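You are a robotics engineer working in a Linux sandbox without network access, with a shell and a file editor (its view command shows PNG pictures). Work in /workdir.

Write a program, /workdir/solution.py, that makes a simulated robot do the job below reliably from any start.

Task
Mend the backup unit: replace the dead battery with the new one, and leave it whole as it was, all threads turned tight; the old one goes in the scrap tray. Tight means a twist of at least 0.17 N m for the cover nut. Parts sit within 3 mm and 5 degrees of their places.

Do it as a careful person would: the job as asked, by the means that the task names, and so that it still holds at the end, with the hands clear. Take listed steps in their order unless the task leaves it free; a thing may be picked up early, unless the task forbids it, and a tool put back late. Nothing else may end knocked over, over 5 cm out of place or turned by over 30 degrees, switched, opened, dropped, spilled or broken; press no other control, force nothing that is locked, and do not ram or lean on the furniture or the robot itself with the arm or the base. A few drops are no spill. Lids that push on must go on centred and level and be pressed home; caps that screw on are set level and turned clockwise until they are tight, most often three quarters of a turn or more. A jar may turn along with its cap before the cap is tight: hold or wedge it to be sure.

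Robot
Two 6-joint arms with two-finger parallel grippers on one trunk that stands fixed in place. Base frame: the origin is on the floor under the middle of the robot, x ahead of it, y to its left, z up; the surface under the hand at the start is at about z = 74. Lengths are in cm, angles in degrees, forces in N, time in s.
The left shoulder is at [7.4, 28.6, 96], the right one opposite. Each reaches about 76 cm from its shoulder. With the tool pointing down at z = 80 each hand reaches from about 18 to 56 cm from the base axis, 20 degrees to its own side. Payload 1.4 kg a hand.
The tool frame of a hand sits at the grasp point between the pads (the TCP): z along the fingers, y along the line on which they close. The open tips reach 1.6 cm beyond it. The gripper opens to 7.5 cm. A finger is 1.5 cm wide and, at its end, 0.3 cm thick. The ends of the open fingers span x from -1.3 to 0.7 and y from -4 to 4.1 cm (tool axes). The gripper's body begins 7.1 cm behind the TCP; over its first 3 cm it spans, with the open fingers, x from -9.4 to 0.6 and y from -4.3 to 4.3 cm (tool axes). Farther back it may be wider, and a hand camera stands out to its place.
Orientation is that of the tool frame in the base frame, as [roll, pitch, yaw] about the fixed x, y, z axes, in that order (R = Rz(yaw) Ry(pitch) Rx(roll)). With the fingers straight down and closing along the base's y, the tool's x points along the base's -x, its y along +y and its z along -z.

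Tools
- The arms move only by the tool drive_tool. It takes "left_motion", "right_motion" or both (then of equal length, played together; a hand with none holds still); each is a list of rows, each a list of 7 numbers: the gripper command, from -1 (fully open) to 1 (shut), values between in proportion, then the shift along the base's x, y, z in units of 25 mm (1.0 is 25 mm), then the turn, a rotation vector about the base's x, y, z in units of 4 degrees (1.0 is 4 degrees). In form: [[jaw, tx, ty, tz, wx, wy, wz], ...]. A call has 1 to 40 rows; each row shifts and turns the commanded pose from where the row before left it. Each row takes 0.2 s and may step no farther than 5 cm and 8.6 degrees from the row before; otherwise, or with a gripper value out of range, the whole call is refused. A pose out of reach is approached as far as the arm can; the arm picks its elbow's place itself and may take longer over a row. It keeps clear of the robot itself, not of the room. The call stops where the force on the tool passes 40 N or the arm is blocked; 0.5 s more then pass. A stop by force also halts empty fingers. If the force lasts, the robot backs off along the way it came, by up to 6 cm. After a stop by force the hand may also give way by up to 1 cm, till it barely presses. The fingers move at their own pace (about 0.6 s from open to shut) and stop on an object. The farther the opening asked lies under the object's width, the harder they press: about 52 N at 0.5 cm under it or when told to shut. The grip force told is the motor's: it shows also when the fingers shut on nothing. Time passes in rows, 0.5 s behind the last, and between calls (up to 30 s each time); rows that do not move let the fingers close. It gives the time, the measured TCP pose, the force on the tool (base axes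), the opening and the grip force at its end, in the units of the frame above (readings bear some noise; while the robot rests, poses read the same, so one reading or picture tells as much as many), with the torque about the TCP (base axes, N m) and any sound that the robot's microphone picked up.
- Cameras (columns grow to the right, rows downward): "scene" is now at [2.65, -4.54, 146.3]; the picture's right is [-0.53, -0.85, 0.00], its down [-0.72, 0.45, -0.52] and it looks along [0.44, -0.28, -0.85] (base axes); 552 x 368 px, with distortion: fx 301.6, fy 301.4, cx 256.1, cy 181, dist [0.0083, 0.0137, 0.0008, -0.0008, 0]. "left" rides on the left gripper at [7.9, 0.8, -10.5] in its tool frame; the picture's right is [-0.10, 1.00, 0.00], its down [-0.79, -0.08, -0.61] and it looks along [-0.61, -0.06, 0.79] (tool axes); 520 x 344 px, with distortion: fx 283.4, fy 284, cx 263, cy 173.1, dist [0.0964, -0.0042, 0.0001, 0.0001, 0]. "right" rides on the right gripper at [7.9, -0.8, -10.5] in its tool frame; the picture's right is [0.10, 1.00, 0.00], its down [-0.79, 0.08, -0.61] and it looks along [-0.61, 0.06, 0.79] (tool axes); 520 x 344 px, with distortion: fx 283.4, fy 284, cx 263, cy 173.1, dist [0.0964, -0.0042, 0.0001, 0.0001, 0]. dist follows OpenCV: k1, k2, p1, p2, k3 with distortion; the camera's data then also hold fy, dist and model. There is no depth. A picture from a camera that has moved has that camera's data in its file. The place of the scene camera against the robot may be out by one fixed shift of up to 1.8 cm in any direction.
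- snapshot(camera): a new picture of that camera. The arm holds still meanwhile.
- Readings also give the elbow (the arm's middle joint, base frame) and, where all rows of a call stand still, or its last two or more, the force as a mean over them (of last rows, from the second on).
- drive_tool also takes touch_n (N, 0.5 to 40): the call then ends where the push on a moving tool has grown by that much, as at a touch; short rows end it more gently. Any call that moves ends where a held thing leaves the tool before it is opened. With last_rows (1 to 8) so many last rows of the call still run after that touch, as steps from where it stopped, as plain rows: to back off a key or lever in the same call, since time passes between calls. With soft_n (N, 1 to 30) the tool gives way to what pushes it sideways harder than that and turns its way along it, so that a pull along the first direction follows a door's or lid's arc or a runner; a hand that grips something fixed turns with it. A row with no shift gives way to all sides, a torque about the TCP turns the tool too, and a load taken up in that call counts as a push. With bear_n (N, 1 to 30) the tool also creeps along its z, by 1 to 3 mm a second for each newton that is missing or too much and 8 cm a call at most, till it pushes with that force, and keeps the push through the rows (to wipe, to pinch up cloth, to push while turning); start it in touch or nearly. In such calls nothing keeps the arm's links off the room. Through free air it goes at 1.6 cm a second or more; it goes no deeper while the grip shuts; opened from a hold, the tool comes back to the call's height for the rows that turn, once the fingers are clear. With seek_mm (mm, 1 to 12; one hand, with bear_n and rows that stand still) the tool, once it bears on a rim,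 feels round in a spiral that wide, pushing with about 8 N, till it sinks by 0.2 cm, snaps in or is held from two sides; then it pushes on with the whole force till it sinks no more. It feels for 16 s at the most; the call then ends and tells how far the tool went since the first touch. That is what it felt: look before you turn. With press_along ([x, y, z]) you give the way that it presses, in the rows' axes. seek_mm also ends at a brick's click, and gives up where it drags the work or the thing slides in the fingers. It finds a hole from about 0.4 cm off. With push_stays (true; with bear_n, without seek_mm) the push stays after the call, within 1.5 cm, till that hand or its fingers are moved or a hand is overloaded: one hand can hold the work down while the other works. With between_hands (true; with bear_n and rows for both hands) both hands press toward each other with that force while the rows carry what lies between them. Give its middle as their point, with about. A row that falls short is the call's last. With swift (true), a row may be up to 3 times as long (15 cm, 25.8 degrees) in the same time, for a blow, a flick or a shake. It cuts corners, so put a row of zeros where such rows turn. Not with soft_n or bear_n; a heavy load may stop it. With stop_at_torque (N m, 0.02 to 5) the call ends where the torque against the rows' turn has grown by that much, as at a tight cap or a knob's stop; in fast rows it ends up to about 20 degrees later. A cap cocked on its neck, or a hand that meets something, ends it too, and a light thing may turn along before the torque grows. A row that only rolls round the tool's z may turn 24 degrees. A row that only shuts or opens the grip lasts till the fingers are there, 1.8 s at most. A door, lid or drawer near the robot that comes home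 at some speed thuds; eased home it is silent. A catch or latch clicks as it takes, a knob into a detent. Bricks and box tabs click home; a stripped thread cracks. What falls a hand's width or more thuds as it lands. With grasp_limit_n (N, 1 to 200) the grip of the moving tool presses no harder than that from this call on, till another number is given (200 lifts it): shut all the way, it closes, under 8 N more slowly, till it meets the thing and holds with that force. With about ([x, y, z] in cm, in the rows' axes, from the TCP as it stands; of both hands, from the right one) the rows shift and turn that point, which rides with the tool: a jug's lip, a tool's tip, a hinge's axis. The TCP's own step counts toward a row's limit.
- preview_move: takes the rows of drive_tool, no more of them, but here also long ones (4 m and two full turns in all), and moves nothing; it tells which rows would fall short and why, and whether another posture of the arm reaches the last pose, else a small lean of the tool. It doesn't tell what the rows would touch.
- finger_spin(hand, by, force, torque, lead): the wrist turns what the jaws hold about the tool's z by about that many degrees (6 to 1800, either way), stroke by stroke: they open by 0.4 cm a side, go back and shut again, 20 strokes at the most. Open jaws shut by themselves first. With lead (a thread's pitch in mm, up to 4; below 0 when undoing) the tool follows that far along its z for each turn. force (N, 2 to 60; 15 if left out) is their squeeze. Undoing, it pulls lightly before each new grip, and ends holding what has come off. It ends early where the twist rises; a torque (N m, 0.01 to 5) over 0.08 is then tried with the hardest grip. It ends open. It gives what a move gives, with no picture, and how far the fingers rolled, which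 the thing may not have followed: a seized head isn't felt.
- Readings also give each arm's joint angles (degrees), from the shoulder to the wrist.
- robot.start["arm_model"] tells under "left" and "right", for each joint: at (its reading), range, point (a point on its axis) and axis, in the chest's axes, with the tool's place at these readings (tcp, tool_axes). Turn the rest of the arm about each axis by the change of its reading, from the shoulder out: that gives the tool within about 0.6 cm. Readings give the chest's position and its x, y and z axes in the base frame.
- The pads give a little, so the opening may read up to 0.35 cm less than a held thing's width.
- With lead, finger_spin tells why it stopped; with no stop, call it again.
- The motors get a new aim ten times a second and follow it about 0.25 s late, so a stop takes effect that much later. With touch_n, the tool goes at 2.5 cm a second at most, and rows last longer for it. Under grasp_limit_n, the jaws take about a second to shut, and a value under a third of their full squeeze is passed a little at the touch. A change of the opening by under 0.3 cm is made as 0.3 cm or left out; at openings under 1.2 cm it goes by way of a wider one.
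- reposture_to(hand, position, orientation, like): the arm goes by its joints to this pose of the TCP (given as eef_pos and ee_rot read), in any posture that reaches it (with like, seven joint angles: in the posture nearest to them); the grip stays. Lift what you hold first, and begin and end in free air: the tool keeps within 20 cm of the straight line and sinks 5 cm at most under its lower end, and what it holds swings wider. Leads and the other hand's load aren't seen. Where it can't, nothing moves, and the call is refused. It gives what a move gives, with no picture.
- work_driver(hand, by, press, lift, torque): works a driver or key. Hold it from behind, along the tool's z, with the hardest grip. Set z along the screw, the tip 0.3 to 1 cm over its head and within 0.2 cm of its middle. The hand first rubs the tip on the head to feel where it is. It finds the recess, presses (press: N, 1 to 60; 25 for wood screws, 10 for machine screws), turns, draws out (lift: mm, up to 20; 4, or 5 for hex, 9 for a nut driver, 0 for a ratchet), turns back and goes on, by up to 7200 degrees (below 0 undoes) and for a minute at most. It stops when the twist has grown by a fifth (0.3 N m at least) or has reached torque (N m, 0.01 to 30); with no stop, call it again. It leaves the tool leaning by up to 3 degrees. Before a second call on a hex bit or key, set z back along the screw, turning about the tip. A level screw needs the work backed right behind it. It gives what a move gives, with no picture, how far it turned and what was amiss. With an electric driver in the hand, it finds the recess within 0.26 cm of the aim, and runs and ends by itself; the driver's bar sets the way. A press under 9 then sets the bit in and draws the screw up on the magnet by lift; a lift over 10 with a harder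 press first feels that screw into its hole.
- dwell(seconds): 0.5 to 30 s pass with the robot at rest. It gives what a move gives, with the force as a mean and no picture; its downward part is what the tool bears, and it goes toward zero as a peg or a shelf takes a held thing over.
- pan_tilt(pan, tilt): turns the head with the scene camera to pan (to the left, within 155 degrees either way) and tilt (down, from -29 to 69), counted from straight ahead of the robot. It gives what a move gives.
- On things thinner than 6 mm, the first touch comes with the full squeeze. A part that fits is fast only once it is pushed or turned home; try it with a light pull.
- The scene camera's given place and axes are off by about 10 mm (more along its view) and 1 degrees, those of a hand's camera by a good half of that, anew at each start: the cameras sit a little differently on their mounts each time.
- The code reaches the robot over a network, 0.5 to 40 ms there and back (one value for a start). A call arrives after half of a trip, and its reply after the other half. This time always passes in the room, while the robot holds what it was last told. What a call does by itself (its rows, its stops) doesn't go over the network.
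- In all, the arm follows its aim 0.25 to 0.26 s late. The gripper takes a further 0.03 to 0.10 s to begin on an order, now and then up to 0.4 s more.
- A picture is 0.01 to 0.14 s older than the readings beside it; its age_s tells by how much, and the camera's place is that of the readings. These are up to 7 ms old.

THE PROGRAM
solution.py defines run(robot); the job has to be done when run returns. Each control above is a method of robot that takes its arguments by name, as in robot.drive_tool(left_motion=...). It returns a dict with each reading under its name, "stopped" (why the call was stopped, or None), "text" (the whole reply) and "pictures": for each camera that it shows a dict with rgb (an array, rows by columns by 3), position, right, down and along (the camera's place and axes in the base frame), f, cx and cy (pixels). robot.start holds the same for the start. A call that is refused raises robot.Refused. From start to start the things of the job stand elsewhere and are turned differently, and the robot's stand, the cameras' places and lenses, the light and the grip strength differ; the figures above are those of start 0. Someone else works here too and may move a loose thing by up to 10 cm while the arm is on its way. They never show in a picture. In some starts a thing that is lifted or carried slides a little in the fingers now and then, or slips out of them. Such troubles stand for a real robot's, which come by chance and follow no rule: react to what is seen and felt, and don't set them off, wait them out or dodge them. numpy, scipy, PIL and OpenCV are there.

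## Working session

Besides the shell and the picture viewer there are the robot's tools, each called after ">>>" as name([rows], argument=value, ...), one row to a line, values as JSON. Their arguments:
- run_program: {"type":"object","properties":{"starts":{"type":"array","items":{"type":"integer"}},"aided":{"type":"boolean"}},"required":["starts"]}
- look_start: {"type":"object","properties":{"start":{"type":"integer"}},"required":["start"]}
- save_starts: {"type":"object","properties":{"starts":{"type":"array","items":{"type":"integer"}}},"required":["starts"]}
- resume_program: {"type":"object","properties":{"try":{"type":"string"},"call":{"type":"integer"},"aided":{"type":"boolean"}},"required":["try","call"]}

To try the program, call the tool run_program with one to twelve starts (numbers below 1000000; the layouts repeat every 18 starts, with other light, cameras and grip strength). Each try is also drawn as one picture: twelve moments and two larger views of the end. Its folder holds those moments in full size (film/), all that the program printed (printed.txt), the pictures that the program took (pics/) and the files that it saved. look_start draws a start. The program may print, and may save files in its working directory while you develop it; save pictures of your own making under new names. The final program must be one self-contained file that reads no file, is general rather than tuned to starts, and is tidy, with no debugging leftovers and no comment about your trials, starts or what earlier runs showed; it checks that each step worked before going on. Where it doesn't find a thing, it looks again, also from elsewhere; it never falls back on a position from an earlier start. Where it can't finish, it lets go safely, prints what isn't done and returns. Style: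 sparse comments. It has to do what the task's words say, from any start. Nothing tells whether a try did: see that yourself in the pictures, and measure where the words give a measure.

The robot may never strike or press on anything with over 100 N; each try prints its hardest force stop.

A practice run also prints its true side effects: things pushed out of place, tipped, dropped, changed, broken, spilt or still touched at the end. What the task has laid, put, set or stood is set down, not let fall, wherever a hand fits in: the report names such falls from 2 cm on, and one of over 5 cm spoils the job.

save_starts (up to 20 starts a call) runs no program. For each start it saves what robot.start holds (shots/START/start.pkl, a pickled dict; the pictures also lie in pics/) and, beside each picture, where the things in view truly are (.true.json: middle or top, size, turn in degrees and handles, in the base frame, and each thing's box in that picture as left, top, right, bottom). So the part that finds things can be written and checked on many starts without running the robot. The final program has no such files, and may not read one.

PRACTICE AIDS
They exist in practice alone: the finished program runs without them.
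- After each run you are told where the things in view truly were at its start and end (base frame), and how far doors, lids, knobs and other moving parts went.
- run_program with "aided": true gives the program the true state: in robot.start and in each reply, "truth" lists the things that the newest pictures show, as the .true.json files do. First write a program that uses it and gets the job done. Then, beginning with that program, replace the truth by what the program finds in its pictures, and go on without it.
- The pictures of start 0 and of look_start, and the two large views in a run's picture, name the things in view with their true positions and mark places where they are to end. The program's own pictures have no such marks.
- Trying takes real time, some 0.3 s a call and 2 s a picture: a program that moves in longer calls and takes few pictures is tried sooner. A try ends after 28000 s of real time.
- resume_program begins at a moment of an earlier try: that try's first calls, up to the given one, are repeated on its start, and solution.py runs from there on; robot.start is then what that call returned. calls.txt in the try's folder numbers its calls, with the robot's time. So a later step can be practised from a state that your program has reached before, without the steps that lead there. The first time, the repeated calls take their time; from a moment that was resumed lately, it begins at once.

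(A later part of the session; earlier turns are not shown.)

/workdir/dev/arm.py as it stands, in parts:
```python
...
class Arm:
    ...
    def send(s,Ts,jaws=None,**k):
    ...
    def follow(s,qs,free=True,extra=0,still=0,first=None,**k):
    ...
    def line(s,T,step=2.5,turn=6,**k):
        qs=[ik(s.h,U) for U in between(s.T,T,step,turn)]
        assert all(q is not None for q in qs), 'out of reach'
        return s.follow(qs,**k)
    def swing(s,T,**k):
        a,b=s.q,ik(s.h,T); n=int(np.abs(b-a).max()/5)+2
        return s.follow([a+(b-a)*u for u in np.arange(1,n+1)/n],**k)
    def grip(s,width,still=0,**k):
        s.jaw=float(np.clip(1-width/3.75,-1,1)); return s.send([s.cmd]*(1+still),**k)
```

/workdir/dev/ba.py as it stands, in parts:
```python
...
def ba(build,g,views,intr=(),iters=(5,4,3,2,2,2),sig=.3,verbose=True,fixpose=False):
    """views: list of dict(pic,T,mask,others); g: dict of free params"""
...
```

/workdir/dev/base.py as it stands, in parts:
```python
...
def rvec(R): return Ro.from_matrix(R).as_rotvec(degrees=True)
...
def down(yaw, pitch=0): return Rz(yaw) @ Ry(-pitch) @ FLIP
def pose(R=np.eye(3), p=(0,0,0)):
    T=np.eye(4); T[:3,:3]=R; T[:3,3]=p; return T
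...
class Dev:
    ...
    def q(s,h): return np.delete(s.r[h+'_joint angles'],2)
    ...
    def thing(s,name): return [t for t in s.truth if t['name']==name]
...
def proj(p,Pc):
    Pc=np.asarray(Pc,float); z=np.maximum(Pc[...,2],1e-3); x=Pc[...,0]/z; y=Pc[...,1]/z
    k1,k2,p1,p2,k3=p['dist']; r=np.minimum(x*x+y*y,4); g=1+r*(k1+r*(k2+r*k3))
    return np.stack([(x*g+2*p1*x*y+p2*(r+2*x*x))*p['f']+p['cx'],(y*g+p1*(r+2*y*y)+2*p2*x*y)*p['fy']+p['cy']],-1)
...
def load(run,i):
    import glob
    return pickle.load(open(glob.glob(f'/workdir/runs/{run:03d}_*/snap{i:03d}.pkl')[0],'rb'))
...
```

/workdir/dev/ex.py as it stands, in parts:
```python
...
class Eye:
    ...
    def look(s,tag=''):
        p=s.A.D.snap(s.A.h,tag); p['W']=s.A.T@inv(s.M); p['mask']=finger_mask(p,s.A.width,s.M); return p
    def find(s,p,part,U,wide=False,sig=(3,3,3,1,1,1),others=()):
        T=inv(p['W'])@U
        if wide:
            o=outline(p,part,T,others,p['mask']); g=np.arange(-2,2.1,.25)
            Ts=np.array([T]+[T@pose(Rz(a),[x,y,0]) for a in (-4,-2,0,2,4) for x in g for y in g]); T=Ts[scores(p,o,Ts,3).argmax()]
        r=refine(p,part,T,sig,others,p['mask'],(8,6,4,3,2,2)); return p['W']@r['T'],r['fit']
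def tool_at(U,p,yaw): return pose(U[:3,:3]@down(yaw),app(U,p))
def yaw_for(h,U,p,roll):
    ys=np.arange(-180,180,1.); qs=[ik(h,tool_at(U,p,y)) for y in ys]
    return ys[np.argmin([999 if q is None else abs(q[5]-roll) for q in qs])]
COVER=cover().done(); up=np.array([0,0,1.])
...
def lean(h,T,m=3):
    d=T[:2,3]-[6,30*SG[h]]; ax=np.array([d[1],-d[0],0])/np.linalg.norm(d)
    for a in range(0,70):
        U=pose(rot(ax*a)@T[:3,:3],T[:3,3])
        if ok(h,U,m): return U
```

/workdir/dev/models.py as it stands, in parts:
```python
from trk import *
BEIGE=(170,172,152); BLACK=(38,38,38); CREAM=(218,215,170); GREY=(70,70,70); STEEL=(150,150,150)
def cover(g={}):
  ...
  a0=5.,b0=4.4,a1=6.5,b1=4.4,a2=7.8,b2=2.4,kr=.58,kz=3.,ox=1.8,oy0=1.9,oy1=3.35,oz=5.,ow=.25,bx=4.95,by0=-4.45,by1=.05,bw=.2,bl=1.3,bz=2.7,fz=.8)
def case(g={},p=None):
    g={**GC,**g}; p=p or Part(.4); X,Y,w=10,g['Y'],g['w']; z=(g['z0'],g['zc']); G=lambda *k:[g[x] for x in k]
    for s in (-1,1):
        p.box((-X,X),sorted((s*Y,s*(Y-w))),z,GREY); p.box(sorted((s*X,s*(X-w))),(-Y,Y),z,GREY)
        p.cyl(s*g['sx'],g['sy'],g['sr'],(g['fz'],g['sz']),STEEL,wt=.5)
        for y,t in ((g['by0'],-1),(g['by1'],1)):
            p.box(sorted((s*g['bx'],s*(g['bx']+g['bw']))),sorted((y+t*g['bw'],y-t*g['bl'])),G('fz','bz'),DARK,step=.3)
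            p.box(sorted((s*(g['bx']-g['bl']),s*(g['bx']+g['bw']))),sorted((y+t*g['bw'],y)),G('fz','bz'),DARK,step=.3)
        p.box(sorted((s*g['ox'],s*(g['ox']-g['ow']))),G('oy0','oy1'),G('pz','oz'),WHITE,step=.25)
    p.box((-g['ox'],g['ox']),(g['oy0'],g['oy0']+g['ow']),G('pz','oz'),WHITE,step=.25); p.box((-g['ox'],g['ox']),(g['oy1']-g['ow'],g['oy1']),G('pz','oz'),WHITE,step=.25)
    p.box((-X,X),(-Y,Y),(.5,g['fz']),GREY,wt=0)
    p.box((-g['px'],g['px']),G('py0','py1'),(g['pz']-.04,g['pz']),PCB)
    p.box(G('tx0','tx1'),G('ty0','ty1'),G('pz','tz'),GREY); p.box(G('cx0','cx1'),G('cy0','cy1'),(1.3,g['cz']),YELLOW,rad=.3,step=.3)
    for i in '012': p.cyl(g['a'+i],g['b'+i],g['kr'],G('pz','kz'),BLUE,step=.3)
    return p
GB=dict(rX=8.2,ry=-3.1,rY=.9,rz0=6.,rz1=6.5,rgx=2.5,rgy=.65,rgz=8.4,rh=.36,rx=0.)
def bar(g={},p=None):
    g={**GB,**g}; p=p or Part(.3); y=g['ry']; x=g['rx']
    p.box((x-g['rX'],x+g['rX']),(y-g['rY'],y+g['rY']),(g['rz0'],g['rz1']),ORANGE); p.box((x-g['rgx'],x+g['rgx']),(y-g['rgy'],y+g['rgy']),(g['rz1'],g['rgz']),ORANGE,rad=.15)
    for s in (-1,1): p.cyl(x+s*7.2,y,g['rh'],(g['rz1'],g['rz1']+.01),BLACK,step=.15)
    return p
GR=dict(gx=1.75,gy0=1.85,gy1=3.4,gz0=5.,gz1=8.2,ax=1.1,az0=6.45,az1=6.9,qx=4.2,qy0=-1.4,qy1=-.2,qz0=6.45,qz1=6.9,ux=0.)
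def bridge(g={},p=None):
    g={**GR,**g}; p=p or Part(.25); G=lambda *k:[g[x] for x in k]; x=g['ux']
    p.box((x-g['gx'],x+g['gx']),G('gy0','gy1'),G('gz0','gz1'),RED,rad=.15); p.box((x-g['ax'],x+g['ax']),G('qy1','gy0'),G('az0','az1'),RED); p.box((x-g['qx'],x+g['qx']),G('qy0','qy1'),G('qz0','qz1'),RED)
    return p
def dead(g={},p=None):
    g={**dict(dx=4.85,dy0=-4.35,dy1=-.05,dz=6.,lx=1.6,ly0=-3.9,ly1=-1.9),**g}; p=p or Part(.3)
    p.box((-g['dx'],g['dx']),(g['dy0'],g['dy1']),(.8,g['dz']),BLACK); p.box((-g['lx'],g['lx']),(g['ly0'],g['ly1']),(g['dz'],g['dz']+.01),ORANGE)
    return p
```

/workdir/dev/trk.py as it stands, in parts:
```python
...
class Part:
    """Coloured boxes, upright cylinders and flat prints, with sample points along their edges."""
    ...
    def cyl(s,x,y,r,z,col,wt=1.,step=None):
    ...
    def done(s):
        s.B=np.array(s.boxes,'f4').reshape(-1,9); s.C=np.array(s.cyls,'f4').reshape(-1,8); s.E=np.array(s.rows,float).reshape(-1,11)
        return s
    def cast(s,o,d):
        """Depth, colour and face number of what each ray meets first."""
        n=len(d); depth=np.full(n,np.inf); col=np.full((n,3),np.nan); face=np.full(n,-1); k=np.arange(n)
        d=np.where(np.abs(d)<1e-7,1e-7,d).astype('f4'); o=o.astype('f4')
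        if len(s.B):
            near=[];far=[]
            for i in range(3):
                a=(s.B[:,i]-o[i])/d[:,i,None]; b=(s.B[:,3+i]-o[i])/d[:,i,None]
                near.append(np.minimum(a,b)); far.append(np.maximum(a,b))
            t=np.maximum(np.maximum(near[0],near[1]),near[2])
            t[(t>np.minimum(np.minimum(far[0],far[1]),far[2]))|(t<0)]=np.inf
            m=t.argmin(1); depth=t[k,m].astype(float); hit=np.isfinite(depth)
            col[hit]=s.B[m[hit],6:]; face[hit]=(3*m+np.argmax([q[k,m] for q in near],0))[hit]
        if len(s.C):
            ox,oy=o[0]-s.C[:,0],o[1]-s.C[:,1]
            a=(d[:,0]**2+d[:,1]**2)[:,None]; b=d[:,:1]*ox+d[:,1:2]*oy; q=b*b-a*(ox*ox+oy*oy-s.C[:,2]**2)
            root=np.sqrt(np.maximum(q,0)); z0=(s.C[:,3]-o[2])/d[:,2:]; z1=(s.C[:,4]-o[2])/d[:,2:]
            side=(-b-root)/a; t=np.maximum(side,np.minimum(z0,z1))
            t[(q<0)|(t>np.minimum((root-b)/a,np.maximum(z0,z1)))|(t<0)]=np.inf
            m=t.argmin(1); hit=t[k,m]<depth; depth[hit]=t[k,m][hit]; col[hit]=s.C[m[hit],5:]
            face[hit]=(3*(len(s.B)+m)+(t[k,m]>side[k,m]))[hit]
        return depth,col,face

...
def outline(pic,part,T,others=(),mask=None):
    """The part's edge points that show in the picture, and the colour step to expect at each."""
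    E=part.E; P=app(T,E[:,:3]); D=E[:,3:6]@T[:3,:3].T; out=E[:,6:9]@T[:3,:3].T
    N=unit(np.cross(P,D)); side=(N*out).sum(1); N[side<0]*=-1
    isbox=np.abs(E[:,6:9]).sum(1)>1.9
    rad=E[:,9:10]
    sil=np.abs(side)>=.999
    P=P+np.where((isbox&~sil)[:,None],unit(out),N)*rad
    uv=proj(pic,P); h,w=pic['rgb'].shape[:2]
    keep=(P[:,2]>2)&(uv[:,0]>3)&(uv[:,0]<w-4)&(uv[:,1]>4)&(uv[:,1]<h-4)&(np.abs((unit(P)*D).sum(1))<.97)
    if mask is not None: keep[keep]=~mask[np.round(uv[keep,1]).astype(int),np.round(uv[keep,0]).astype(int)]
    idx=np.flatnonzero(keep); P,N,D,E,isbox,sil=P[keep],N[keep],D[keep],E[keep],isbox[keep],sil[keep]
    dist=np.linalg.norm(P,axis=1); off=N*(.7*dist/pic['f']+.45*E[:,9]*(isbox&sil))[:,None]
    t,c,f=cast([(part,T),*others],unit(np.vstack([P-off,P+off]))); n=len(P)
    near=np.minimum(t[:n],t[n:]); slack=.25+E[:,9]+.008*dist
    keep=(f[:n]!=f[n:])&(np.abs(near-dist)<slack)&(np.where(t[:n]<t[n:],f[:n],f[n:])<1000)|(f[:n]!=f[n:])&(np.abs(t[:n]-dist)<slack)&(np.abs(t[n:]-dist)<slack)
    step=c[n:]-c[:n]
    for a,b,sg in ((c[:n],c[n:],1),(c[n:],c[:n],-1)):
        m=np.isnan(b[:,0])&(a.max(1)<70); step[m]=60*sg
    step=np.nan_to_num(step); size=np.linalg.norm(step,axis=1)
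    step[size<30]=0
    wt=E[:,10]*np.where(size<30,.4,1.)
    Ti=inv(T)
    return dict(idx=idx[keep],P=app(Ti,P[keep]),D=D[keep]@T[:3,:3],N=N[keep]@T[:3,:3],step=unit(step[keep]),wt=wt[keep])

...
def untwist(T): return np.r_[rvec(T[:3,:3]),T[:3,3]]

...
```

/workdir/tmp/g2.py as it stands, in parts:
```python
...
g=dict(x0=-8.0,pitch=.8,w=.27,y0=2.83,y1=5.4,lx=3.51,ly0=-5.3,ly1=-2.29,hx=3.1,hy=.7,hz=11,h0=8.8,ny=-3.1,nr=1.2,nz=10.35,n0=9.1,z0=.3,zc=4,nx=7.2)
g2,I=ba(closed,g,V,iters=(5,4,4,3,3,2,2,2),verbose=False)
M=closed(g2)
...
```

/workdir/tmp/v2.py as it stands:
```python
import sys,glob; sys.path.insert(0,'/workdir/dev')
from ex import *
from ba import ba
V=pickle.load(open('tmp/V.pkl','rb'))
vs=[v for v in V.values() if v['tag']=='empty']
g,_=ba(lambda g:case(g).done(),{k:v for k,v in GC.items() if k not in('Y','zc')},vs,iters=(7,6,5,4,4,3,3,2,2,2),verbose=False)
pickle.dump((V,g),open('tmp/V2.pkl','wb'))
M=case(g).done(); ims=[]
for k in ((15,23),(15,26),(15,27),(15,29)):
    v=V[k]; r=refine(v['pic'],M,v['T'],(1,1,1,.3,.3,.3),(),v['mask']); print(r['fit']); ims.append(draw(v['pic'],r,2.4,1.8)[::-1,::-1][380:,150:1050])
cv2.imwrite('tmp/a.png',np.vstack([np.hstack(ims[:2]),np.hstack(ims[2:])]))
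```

View /workdir/tmp/a.png

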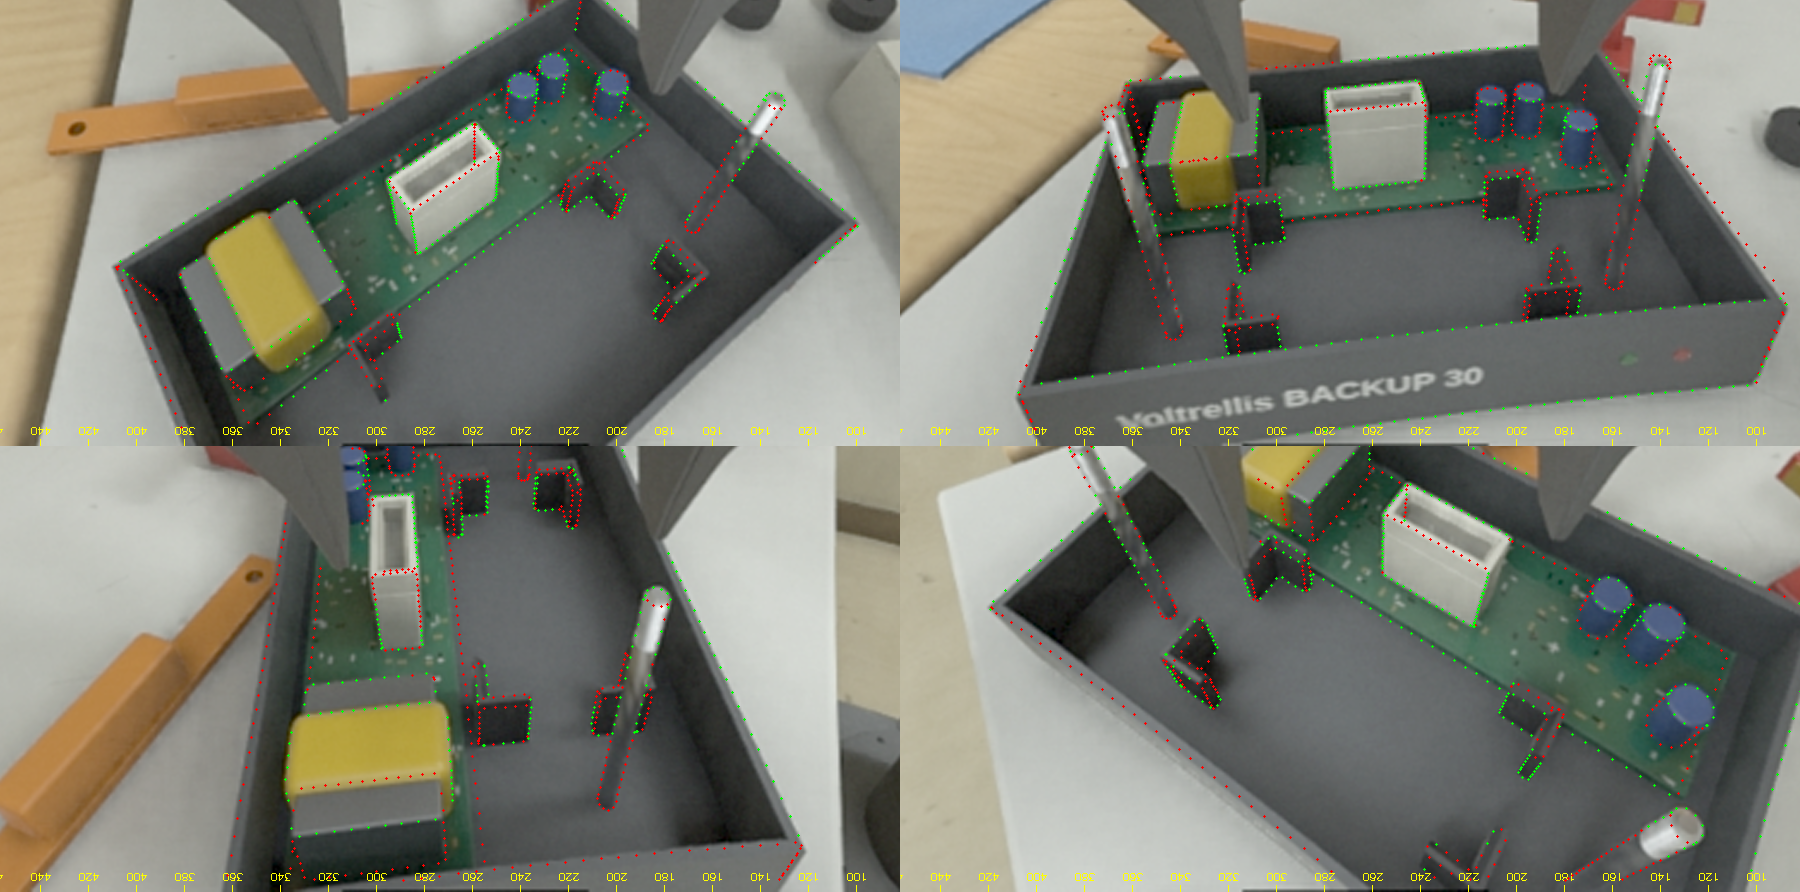

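```bash
cd /workdir; python - <<'E'
s=open('dev/trk.py').read()
s=s.replace("col[hit]=s.B[m[hit],6:]; face[hit]=(3*m+np.argmax([q[k,m] for q in near],0))[hit]","axis=np.argmax([q[k,m] for q in near],0); col[hit]=(s.B[m,6:]*np.where(axis==2,1,.7)[:,None])[hit]; face[hit]=(3*m+axis)[hit]")
s=s.replace("col[hit]=s.C[m[hit],5:]","col[hit]=(s.C[m,5:]*np.where(t[k,m]>side[k,m],1,.7)[:,None])[hit]")
s=s.replace("        m=np.isnan(b[:,0])&(a.max(1)<70); step[m]=60*sg","        hue=a-a.mean(1,keepdims=True); m=np.isnan(b[:,0])&(a.max(1)<90); step[m]=60*sg\n        m=np.isnan(b[:,0])&(hue.max(1)>40); step[m]=-sg*hue[m]")
s=s.replace("step[size<30]=0","step[size<20]=0").replace("np.where(size<30,.4,1.)","np.where(size<20,.4,1.)")
s=s.replace("    step=c[n:]-c[:n]\n","    keep&=(f[:n]%1000%3!=f[n:]%1000%3)|(np.abs(t[:n]-t[n:])>.3)|(c[:n]!=c[n:]).any(1)\n    step=c[n:]-c[:n]\n")
open('dev/trk.py','w').write(s)
s=open('dev/models.py').read()
s=s.replace("GREY=(70,70,70)","GREY=(75,75,78)").replace("p.cyl(s*g['sx'],g['sy'],g['sr'],(g['fz'],g['sz']),STEEL,wt=.5)","p.cyl(s*g['sx'],g['sy'],g['sr'],(g['fz'],7.5),GREY,wt=0); p.cyl(s*g['sx'],g['sy'],g['sr'],(7.5,g['sz']),STEEL,wt=.5)")
open('dev/models.py','w').write(s)
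s=open('tmp/v2.py').read()
s=s.replace("iters=(7,6,5,4,4,3,3,2,2,2)","iters=(5,4,4,3,3,2,2,2)").replace("not in('Y','zc')","not in('Y','zc','sz')")
open('tmp/v2.py','w').write(s)
E
python tmp/v2.py
```

```text
w=0.272(0.001), z0=0.491(0.008), sx=7.227(0.006), sy=-3.099(0.005), sr=0.221(0.003), px=8.795(0.013), py0=0.570(0.004), py1=5.646(0.008), pz=1.304(0.007), tx0=-8.500(0.004), tx1=-4.528(0.004), ty0=1.589(0.006), ty1=5.192(0.007), tz=3.764(0.006), cx0=-7.565(0.004), cx1=-5.452(0.004), cy0=1.329(0.005), cy1=5.479(0.006), cz=3.987(0.008), a0=5.000(0.004), b0=4.382(0.005), a1=6.595(0.005), b1=4.386(0.006), a2=7.997(0.005), b2=2.383(0.006), kr=0.572(0.002), kz=3.129(0.008), ox=1.797(0.002), oy0=1.890(0.003), oy1=3.310(0.003), oz=5.012(0.005), ow=0.226(0.003), bx=4.932(0.003), by0=-4.414(0.003), by1=0.025(0.003), bw=0.340(0.003), bl=1.202(0.003), bz=2.898(0.006), fz=0.801(0.007)
0.6857098202192864
0.6513673713244302
0.6394195543972022
0.6855280389850524
```

View /workdir/tmp/a.png

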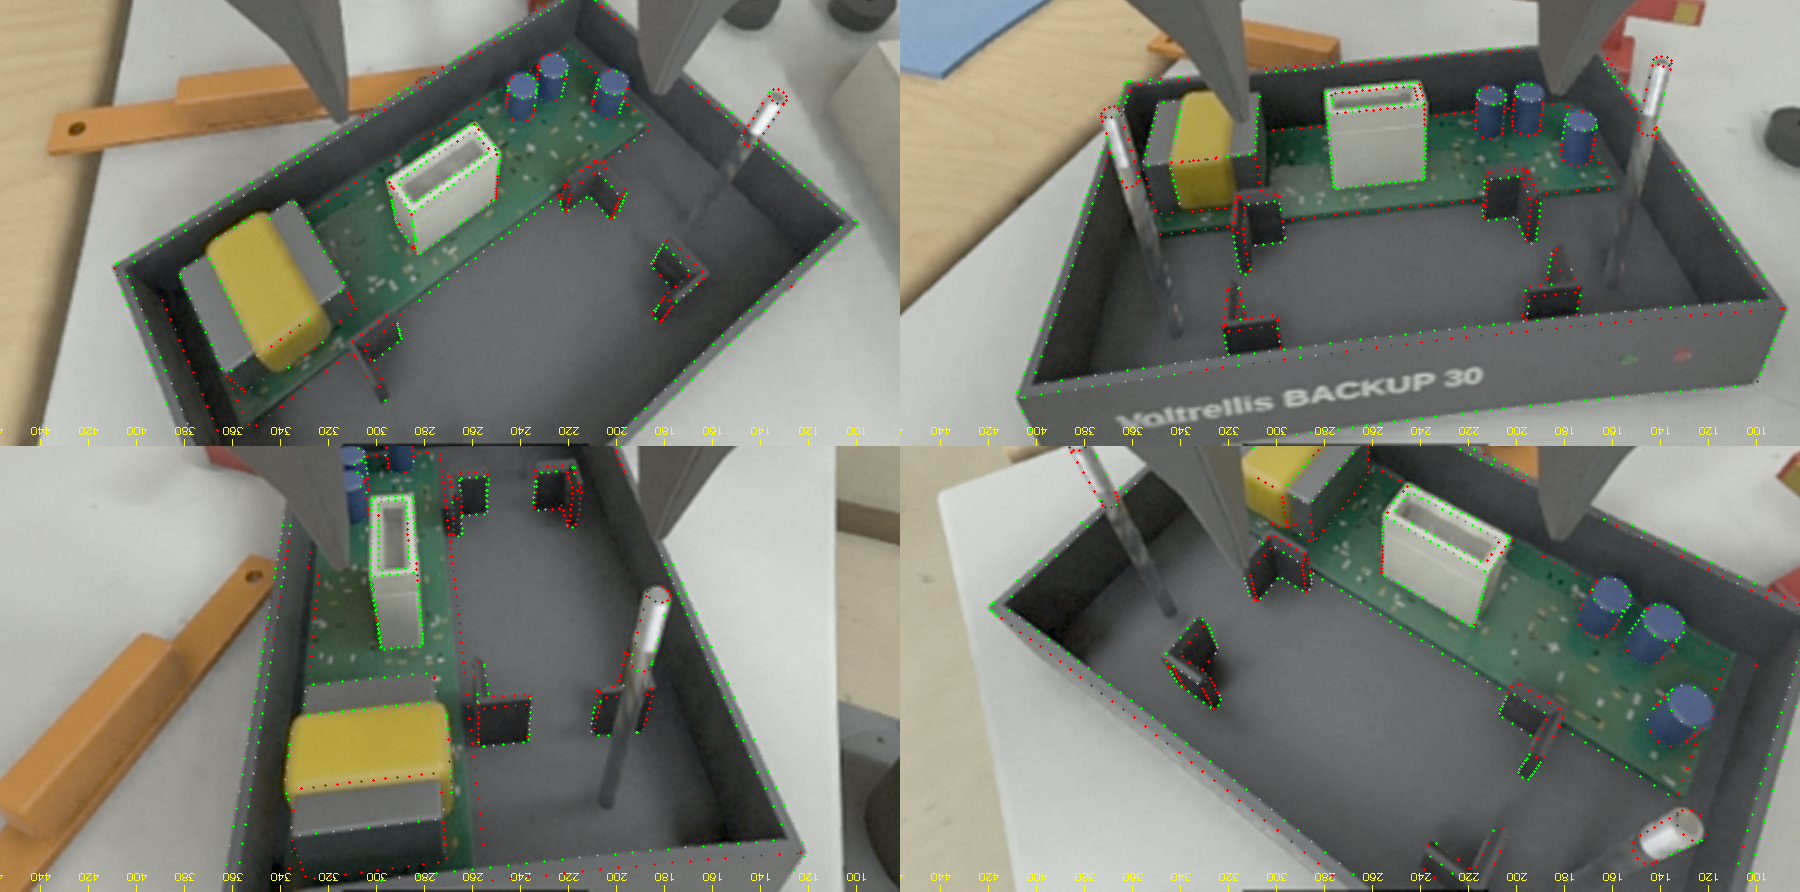

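```bash
cd /workdir; python - <<'E'
s=open('dev/models.py').read()
a=s.index('GC=dict'); b=s.index('def case(')
s=s[:a]+"""GC=dict(Y=6.5,w=.27,z0=.5,zc=4,sx=7.2,sy=-3.1,sr=.25,sz=9.9,px=8.8,py0=.58,py1=5.65,pz=1.3,tx0=-8.5,tx1=-4.52,ty0=1.6,ty1=5.2,tz=3.77,cx0=-7.56,cx1=-5.45,cy0=1.33,cy1=5.48,cz=4.,
  a0=5.,b0=4.4,a1=6.6,b1=4.4,a2=8,b2=2.4,kr=.58,kz=3.12,ox=1.8,oy0=1.9,oy1=3.3,oz=5.,ow=.23,bx=4.93,by0=-4.42,by1=.02,bw=.33,bl=1.2,bz=2.9,fz=.8)
"""+s[b:]
open('dev/models.py','w').write(s)
E
cat > tmp/v3.py <<'E'
import sys,glob; sys.path.insert(0,'/workdir/dev')
from ex import *
from ba import ba
V,_=pickle.load(open('tmp/V2.pkl','rb'))
gd=dict(dx=4.85,dy0=-4.35,dy1=-.05,dz=6.,lx=1.6,ly0=-3.9,ly1=-1.9)
gd,_=ba(lambda g:dead(g,case()).done(),gd,[v for v in V.values() if v['tag']=='nobridge'],iters=(7,5,4,4,3,3,2,2,2),verbose=False)
gr,_=ba(lambda g:bridge(g,dead(gd,case())).done(),GR,[v for v in V.values() if v['tag']=='nobar'],iters=(7,5,4,4,3,3,2,2,2),verbose=False)
gb,_=ba(lambda g:bar(g,bridge(gr,dead(gd,case()))).done(),GB,[v for v in V.values() if v['tag']=='inside'],iters=(7,5,4,4,3,3,2,2,2),verbose=False)
pickle.dump((V,gd,gr,gb),open('tmp/V3.pkl','wb'))
def crop(k,P,half,sc):
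    v=V[k]; uv=proj(v['pic'],app(v['T'],P)); im=cv2.getRectSubPix(v['pic']['rgb'],(2*half,2*half),tuple(map(float,uv)))
    return cv2.resize((255*(im[::-1,::-1,::-1]/255.)**.55).astype('u1'),(420,420),interpolation=cv2.INTER_CUBIC)
ims=[crop((15,26),[-4.6,-.3,2],22,0),crop((15,29),[-4.6,-4,2],24,0),crop((15,27),[-4.6,-2,2],50,0),crop((15,16),[-7.2,-3.1,9.5],40,0),
     crop((15,28),[0,2.6,4.5],34,0),crop((15,3),[0,0,0],1,0),crop((15,5),[0,0,0],1,0),crop((15,29),[0,0,0],1,0)]
for j,(k,c,hf) in enumerate((((15,3),(260,262),75),((15,5),(300,215),62),((15,29),(475,215),55))):
    im=V[k]['pic']['rgb'][::-1,::-1,::-1]; ims[5+j]=cv2.resize((255*(cv2.getRectSubPix(np.ascontiguousarray(im),(2*hf,2*hf),c)/255.)**.6).astype('u1'),(420,420),interpolation=cv2.INTER_CUBIC)
cv2.imwrite('tmp/a.png',np.vstack([np.hstack(ims[:4]),np.hstack(ims[4:])]))
E
python tmp/v3.py
```

```text
dx=4.849(0.005), dy0=-4.347(0.003), dy1=-0.090(0.007), dz=6.012(0.005), lx=1.595(0.004), ly0=-3.898(0.003), ly1=-1.888(0.003)
gx=1.802(0.003), gy0=1.793(0.004), gy1=3.407(0.004), gz0=5.118(0.014), gz1=8.141(0.006), ax=1.198(0.003), az0=6.897(0.090), az1=6.910(0.007), qx=4.201(0.004), qy0=-1.416(0.003), qy1=-0.109(0.003), qz0=6.889(0.090), qz1=6.903(0.005), ux=-0.000(0.002)
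rX=8.211(0.003), ry=-3.137(0.001), rY=0.931(0.001), rz0=6.206(0.006), rz1=6.446(0.004), rgx=2.793(0.004), rgy=0.708(0.001), rgz=8.366(0.004), rh=0.328(0.002), rx=0.004(0.002)
```

View /workdir/tmp/a.png

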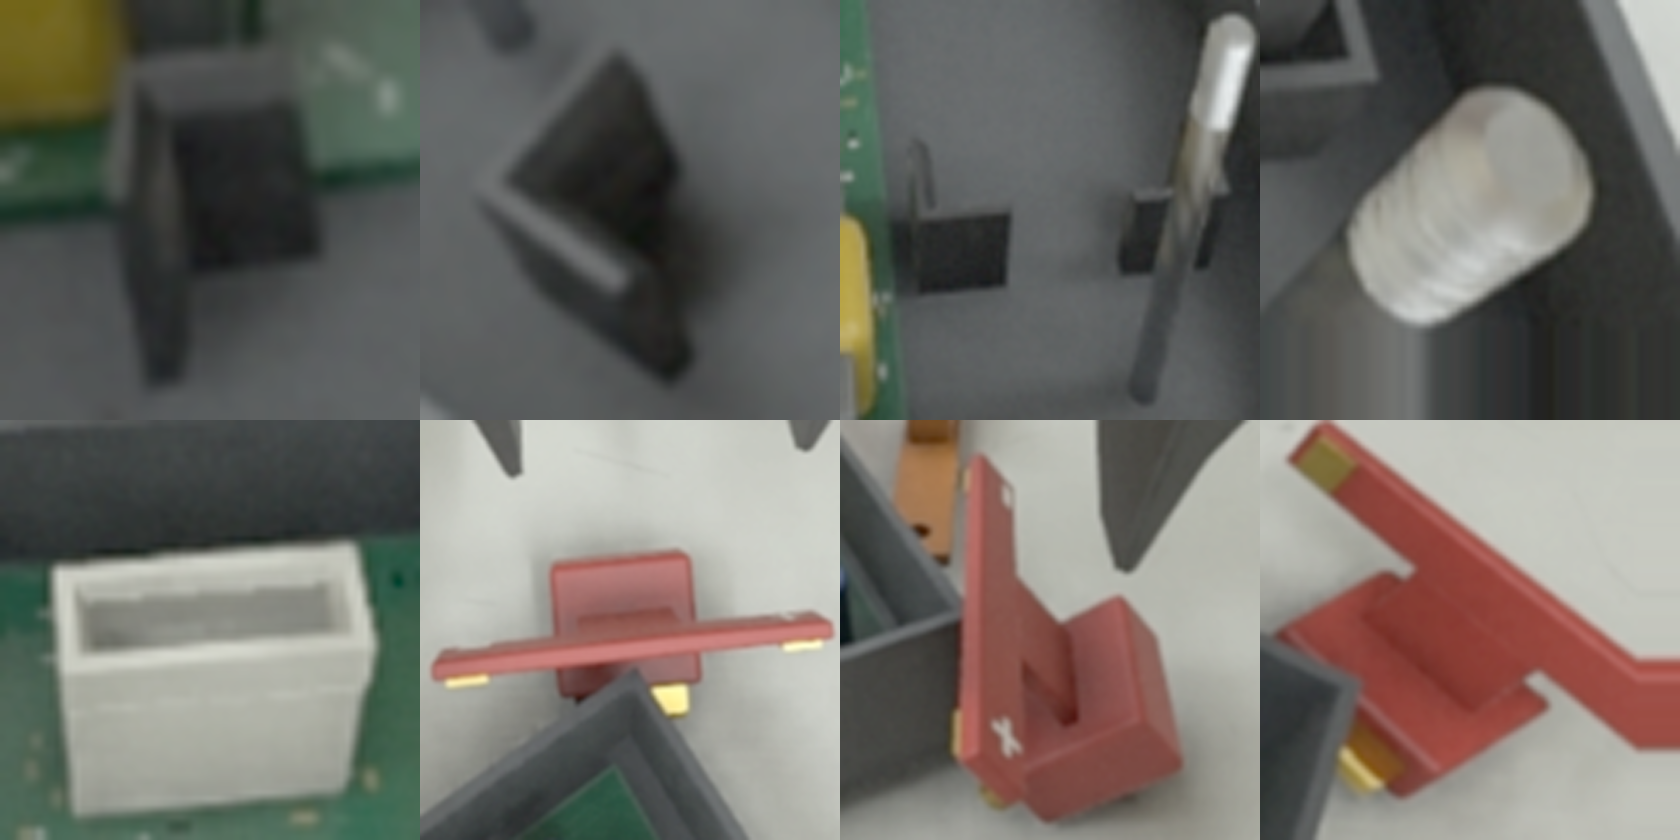

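```bash
cd /workdir; python - <<'E'
s=open('dev/models.py').read()
a=s.index('GB=dict'); b=s.index('def bar(')
s=s[:a]+"GB=dict(rX=8.2,ry=-3.1,rY=.92,rz0=6.02,rz1=6.45,rgx=2.8,rgy=.71,rgz=8.38,rh=.33,rx=0.)\n"+s[b:]
a=s.index('GR=dict'); b=s.index('def bridge(')
s=s[:a]+"GR=dict(gx=1.8,gy0=1.8,gy1=3.4,gz0=5.08,gz1=8.17,ax=1.2,az0=6.5,az1=6.9,qx=4.2,qy0=-1.41,qy1=-.1,qz0=6.5,qz1=6.9,ux=0.)\n"+s[b:]
s+='''
def nut(g={}):
    p=Part(.2); p.cyl(0,0,1.2,(.42,1.58),BLACK); p.cyl(0,0,.75,(0,.42),BLACK,wt=0); p.cyl(0,0,.28,(1.58,1.59),(10,10,10),step=.15); return p
'''
open('dev/models.py','w').write(s)
E
cat > solution.py <<'E'
import sys; sys.path.insert(0,'/workdir/dev')
from ex import *
NUT=nut().done()
def extra(D): return [l for l in D.r['text'].split('\n') if not l.startswith(('clock','left','right','chest','head'))]
def run(robot):
    D=Dev(robot,False); h='left'; A=Arm(D,h); U=pose(Rz(-62.2),[41.5,34.5,74.06]); E=Eye(A)
    p=E.look(); U,f=E.find(p,COVER,U); N,f2=E.find(p,NUT,pose(U[:3,:3],A.T[:3,3]-[0,0,2.05]),sig=(3,3,.01,.3,.3,.3)); print(f,f2,untwist(inv(A.T)@N),untwist(inv(U)@N))
    off=(inv(A.T)@N)[:3,3]; n=np.array([7.2,-3.1,10.85]); y0=yaw_for(h,U,n,-105)
    def T(z,x): return tool_at(U,[7.2,-3.1,z],y0+x)@pose(p=[-off[0],-off[1],0])
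    A.line(T(13,210)); U,f=E.find(E.look(),COVER,U); A.line(T(12.4,210)); A.line(T(12.4,210)); print('hover',app(inv(U)@A.T,off))
    for z in (11.8,11.3,10.8,10.3): A.line(T(z,210),free=False); print(z,app(inv(U)@A.T,off),A.F,extra(D))
    z=app(inv(U),A.T[:3,3])[2]
    for k in range(12):
        if k<10:
            A.follow([ik(h,T(z-.7,x)) for x in np.linspace(210,0,19)[1:]],free=False,first=0,swift=True,grasp_limit_n=30)
            print(k,D.r['clock'],app(inv(U),A.T[:3,3]),A.width,A.F,A.M,extra(D),D.thing('cover nut')[-1]['centre'])
        else:
            A.grip(0,grasp_limit_n=30 if k==10 else 200)
            for x in np.arange(200,-1,-10):
                A.follow([ik(h,T(z-.2,x))],free=False,still=1); e=rvec(U[:3,:3].T@A.T[:3,:3]@T(z,x)[:3,:3].T@U[:3,:3])[2]
                s=''
                if x%40==0: E.look(); s=(D.thing('cover nut')[-1]['yaw'],D.thing('backup unit case')[0]['yaw'])
                print(k,x,'lag %.1f'%e,'dq6 %.1f'%(A.q-A.qc)[5],A.M,A.F,extra(D),s)
        if k==0:
            A.line(T(z+1,0),free=False); print('pull',app(inv(U),A.T[:3,3]),A.F); A.line(T(z,0),free=False)
        z=min(z,11.35-.047*k)
        A.follow([ik(h,T(z,x)) for x in np.linspace(0,210,11)[1:]],first=4.2,swift=True); A.line(T(z,210))
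        p=E.look(); U,f=E.find(p,COVER,U); N,f2=E.find(p,NUT,U@pose(p=[7.2,-3.1,9.3-.047*k]),sig=(.01,.01,.01,.1,.1,.3)); print('   nut',untwist(inv(U)@N)[3:],'%.2f'%f2,D.thing('cover nut')[-1]['yaw'],D.thing('cover nut')[-1]['tilt']); off=off*0
E
```

```text
(no output)
```

>>> resume_program(try="012_start4", call=42, aided=true)

```text
start 4: the program ran to its end; ended at 269 s after 114 calls; force stops 0; side effects: none; picture: runs/016_start4/film.png
truly, at the start (base frame, cm): backup unit case middle [41.5, 34.4, 78.9], turned -62.0 degrees; new battery middle [56.4, 0.7, 76.8], turned -168.0 degrees; backup unit cover middle [41.5, 34.4, 81.5], turned -62.0 degrees; cover nut middle [35.4, 39.4, 83.6], turned -62.0 degrees; cover nut middle [42.0, 26.6, 83.6], turned -62.0 degrees; scrap tray top [40.5, -16.5, 74.4], turned -88.0 degrees; scrap tray middle [40.5, -16.5, 75.7], turned -88.0 degrees; folded orange t-shirt middle [50.7, -47.7, 76.9], turned -89.0 degrees; folded orange t-shirt middle [52.5, -48.4, 74.9], turned -91.0 degrees
truly, at the end (base frame, cm): backup unit case middle [41.3, 34.5, 78.9], turned -63.0 degrees; new battery middle [56.4, 0.7, 76.8], turned -168.0 degrees; backup unit cover middle [41.3, 34.5, 81.5], turned -63.0 degrees; cover nut middle [35.3, 39.5, 83.6], turned -63.0 degrees; cover nut middle [41.8, 26.6, 83.6], turned -131.0 degrees; scrap tray top [40.5, -16.5, 74.4], turned -88.0 degrees; scrap tray middle [40.5, -16.5, 75.7], turned -88.0 degrees; folded orange t-shirt middle [50.7, -47.7, 76.9], turned -89.0 degrees; folded orange t-shirt middle [52.5, -48.4, 74.9], turned -91.0 degrees; backup unit leaflet middle [78.5, -0.3, 87.3], turned -107.0 degrees
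 [0.24 0.   0.04] [-4.1  0.3  3.8] ['taken'] (63.0, -63.0)
10 110 lag 0.7 dq6 0.8 [ 0.21 -0.01  0.07] [-6.6 -0.4  0.3] [] 
10 100 lag 0.6 dq6 0.9 [ 0.13 -0.14  0.01] [-8.   0.8  0.1] [] 
10 90 lag 0.7 dq6 1.0 [ 0.08 -0.09  0.07] [ 2.8 -0.7  1.3] [] 
10 80 lag 0.7 dq6 0.9 [0.11 0.   0.08] [ 3.3 -0.7  2.2] ['taken'] (25.0, -63.0)
10 70 lag 0.6 dq6 0.9 [ 0.03 -0.02  0.1 ] [ 4.3 -1.5  1.9] [] 
10 60 lag 0.7 dq6 1.1 [ 0.19 -0.11  0.07] [ 7.7 -2.5  2. ] [] 
10 50 lag 0.9 dq6 1.3 [ 0.23 -0.23  0.11] [-1.2 -1.4  2.6] [] 
10 40 lag 0.4 dq6 1.0 [0.06 0.1  0.03] [ 6.4 -1.8  1.4] ['taken'] (-12.0, -63.0)
10 30 lag 0.5 dq6 1.1 [ 0.14 -0.01  0.09] [ 6.4 -2.9  1.7] [] 
10 20 lag 0.5 dq6 1.1 [ 0.   -0.1   0.08] [ 3.3 -2.5  2. ] [] 
10 10 lag 0.8 dq6 1.7 [-0.09 -0.38  0.07] [ 3.  -0.7  2.8] [] 
10 0 lag 1.2 dq6 2.1 [-0.04 -0.37  0.1 ] [ 2.4 -2.5  1.9] ['taken'] (-51.0, -63.0)
   nut [ 7.16 -3.16  8.79] 0.69 -51.0 0
11 200 lag 0.7 dq6 1.2 [ 0.17 -0.34  0.15] [-5.4 -1.6  0.4] ['taken'] (-60.0, -63.0)
11 190 lag 1.0 dq6 1.5 [ 0.19 -0.07  0.2 ] [-3.4 -1.3  1.7] [] 
11 180 lag 1.8 dq6 2.2 [-0.14 -0.34  0.33] [-5.1 -0.2  0.9] [] 
11 170 lag 2.5 dq6 2.8 [-0.07 -0.33  0.43] [-7.5 -1.3  0.6] [] 
11 160 lag 3.2 dq6 3.4 [0.18 0.   0.41] [-6.4 -1.5  0.3] ['taken'] (-97.0, -63.0)
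11 150 lag 4.3 dq6 4.3 [0.29 0.24 0.6 ] [-5.  -0.9  0.7] [] 
11 140 lag 3.6 dq6 3.5 [0.23 0.15 0.48] [-5.8 -0.9  0.5] [] 
11 130 lag 1.7 dq6 1.7 [0.29 0.35 0.19] [-1.2 -1.  -1.6] [] 
11 120 lag 3.0 dq6 2.9 [0.06 0.25 0.37] [-3.  -0.4  1.5] ['taken'] (-106.0, -63.0)
11 110 lag 4.9 dq6 4.8 [ 0.33 -0.11  0.69] [-4.  -1.1 -0.5] [] 
11 100 lag 5.8 dq6 5.7 [0.3  0.08 0.8 ] [-5.2  0.  -1.3] [] 
11 90 lag 6.2 dq6 6.2 [ 0.29 -0.36  0.9 ] [-0.9 -1.9 -1.2] [] 
11 80 lag 5.7 dq6 5.9 [ 0.31 -0.08  0.8 ] [ 3.9 -2.8  1. ] ['taken'] (-131.0, -63.0)
11 70 lag 1.7 dq6 2.4 [ 0.3  -0.4   0.15] [ 3.  -3.1  1.4] [] 
11 60 lag 2.2 dq6 3.0 [ 0.35 -0.08  0.36] [ 3.9 -4.4  2.1] [] 
11 50 lag 0.3 dq6 0.0 [-0.04 -0.01 -0.02] [-0.9  0.5  0.1] ['stopped in row 3 (left hand): the held thing left the tool; the commanded pose is now the measured one'] 
11 40 lag -0.7 dq6 0.7 [-0.02  0.13  0.12] [ 7.1 -5.4  3.9] ['taken'] (-131.0, -63.0)
11 30 lag -1.3 dq6 0.2 [0.08 0.13 0.05] [ 4.8 -5.3  3.2] [] 
11 20 lag -0.9 dq6 0.6 [0.06 0.   0.08] [ 3.5 -5.8  2.7] [] 
11 10 lag -1.6 dq6 -0.1 [0.06 0.06 0.06] [ 3.7 -7.2  2.2] [] 
11 0 lag -1.9 dq6 -0.3 [-0.01  0.07  0.05] [ 4.6 -6.1  1.7] ['taken'] (-131.0, -63.0)
   nut [ 7.17 -3.16  8.8 ] 0.65 -131.0 0
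```

```bash
cd /workdir; head -33 runs/016_start4/printed.txt | cut -c1-200
```

```text
mount fit 0.88
0.8835438138411766 0.7974872693046895 [175.23 -39.61   0.27  -0.04   0.01   2.02] [ 0.19  0.11  0.    7.44 -2.95 14.24]
hover [ 7.33 -3.08 10.24]
11.8 [ 7.31 -2.89  9.86] [0.2 0.6 3.9] []
11.3 [ 7.35 -2.91  9.84] [3.9 0.4 5.2] []
10.8 [ 7.35 -2.9   9.81] [1.3 0.5 8.1] []
10.3 [ 7.3  -2.86  9.75] [ 0.1  0.2 11.3] []
0 119.5 [ 7.29 -3.05 11.5 ] 2.27 [ 5.4 -1.6 -1.6] [-0.08 -0.19  0.1 ] [] [42.0, 26.6, 84.1]
pull [ 7.22 -3.21 11.59] [  1.7  -0.5 -10.4]
   nut [ 7.2  -3.12  9.26] 0.85 -128.0 0
1 129.9 [ 7.27 -3.06 11.19] 2.31 [ 2.8 -2.7  1.7] [-0.09 -0.46  0.08] [] [42.0, 26.6, 84.0]
   nut [ 7.19 -3.12  9.21] 0.74 25.0 0
2 139.5 [ 7.26 -3.1  10.99] 2.17 [ 1.1 -1.4  1.5] [-0.16 -0.35  0.08] [] [42.0, 26.6, 84.0]
   nut [ 7.19 -3.13  9.16] 0.74 176.0 0
3 148.5 [ 7.16 -3.   11.2 ] 2.27 [ 2.  -1.5  1.6] [-0.3  -0.39  0.1 ] [] [42.0, 26.6, 83.9]
   nut [ 7.19 -3.13  9.13] 0.79 -36.0 0
4 157.8 [ 7.14 -2.98 11.22] 2.27 [ 6.6 -2.1  2.9] [-0.12  0.1   0.15] [] [42.0, 26.6, 83.9]
   nut [ 7.18 -3.13  9.06] 0.75 117.0 0
5 167.4 [ 7.1  -3.03 11.24] 2.17 [ 3.7 -1.9  4.2] [-0.17 -0.22  0.08] [] [42.0, 26.6, 83.8]
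   nut [ 7.19 -3.14  9.03] 0.83 -93.0 0
6 176.7 [ 7.19 -3.01 11.25] 2.31 [ 5.7 -2.3  3. ] [-0.07  0.09  0.11] [] [42.0, 26.6, 83.8]
   nut [ 7.18 -3.14  8.97] 0.81 56.0 0
7 186.1 [ 7.18 -3.09 11.08] 2.27 [ 0.1 -0.4  2.2] [-0.19 -0.15  0.1 ] [] [42.0, 26.6, 83.7]
   nut [ 7.17 -3.14  8.93] 0.75 -148.0 0
8 195.0 [ 7.07 -3.05 11.08] 2.2 [ 3.5 -1.9  3.9] [-0.28 -0.22  0.1 ] [] [42.0, 26.6, 83.7]
   nut [ 7.17 -3.14  8.89] 0.76 -2.0 0
9 204.6 [ 7.24 -3.12 11.  ] 2.31 [ 4.4 -3.9  2.4] [ 0.08 -0.19  0.09] [] [42.0, 26.6, 83.6]
   nut [ 7.17 -3.16  8.84] 0.75 148.0 0
10 200 lag 0.1 dq6 0.5 [0.1  0.01 0.07] [-5.4 -0.7  1.8] ['taken'] (139.0, -63.0)
10 190 lag 0.5 dq6 0.9 [0.08 0.07 0.05] [-4.6 -0.3  1.4] [] 
10 180 lag 0.2 dq6 0.6 [ 0.01 -0.27  0.1 ] [-6.  -0.1  0.5] [] 
10 170 lag 0.5 dq6 0.8 [-0.01 -0.08  0.07] [-5.1 -0.4  0. ] [] 
10 160 lag 0.6 dq6 0.8 [ 0.08 -0.05  0.04] [-5.5 -0.2  1.6] ['taken'] (101.0, -63.0)
```

```bash
cd /workdir; cat >> dev/ex.py <<'E'
def extra(D): return [l for l in D.r['text'].split('\n') if not l.startswith(('clock','left','right','chest','head','taken'))]
NUT=nut().done(); CASE=case().done(); BRIDGE=bridge().done(); BAR=bar().done(); DEAD=dead().done()
E
cat > solution.py <<'E'
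import sys; sys.path.insert(0,'/workdir/dev')
from ex import *
def run(robot):
    D=Dev(robot,False); h='left'; A=Arm(D,h); U=pose(Rz(-62.2),[41.5,34.5,74.06]); E=Eye(A)
    G=inv(tool_at(np.eye(4),[0,2.65,8],90))
    def see():
        nonlocal U,G
        p=E.look(); Wi=inv(p['W']); B,f2=E.find(p,BRIDGE,A.T@G,sig=(3,3,3,.3,.3,.3)); G=inv(A.T)@B
        U,f=E.find(p,CASE,U,others=[(BRIDGE,Wi@B),(DEAD,Wi@U)],sig=(1,1,1,.3,.3,.3)); print('   %.2f %.2f'%(f,f2),untwist(inv(U)@B))
    see()
    for z in (4,2,1.4,1.4): A.line(U@pose(p=[0,0,z])@inv(G)); see()
    for z in (.8,.3,0,-.5,-1,-1.5,-2,-3,-4,-5,-6,-7):
        A.line(U@pose(p=[0,0,z])@inv(G),free=False,still=2); print(z,untwist(inv(U)@A.T@G),A.F,extra(D)); 
        if z in(0,-1,-2,-4,-7): see()
    for z in (-3,0,.5,1,1.5,2,2.5,3,4):
        A.line(U@pose(p=[0,0,z])@inv(G),free=False,still=2) if z>-1 else A.send([U@pose(p=[0,0,z])@inv(G)]); print(z,untwist(inv(U)@A.T@G),A.F,extra(D)); 
    A.swing(pose(down(0),[35,15,95]))
    B=Arm(D,'right'); B.grip(0); A.grip(3.4) if 0 else 0
    EL=E
    for T,L in ((pose(down(0),[33,-12,97]),pose(down(-20,10),[33,16,103])),(pose(down(-80),[33,-12,97]),pose(down(-20,10),[33,16,103])),(pose(down(90),[33,-12,97]),pose(down(-20,10),[33,16,103]))):
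        B.swing(T); A.swing(lean(h,pose(down(-90,35),[33,14,104]))); E.look('other')
E
```

```text
(no output)
```

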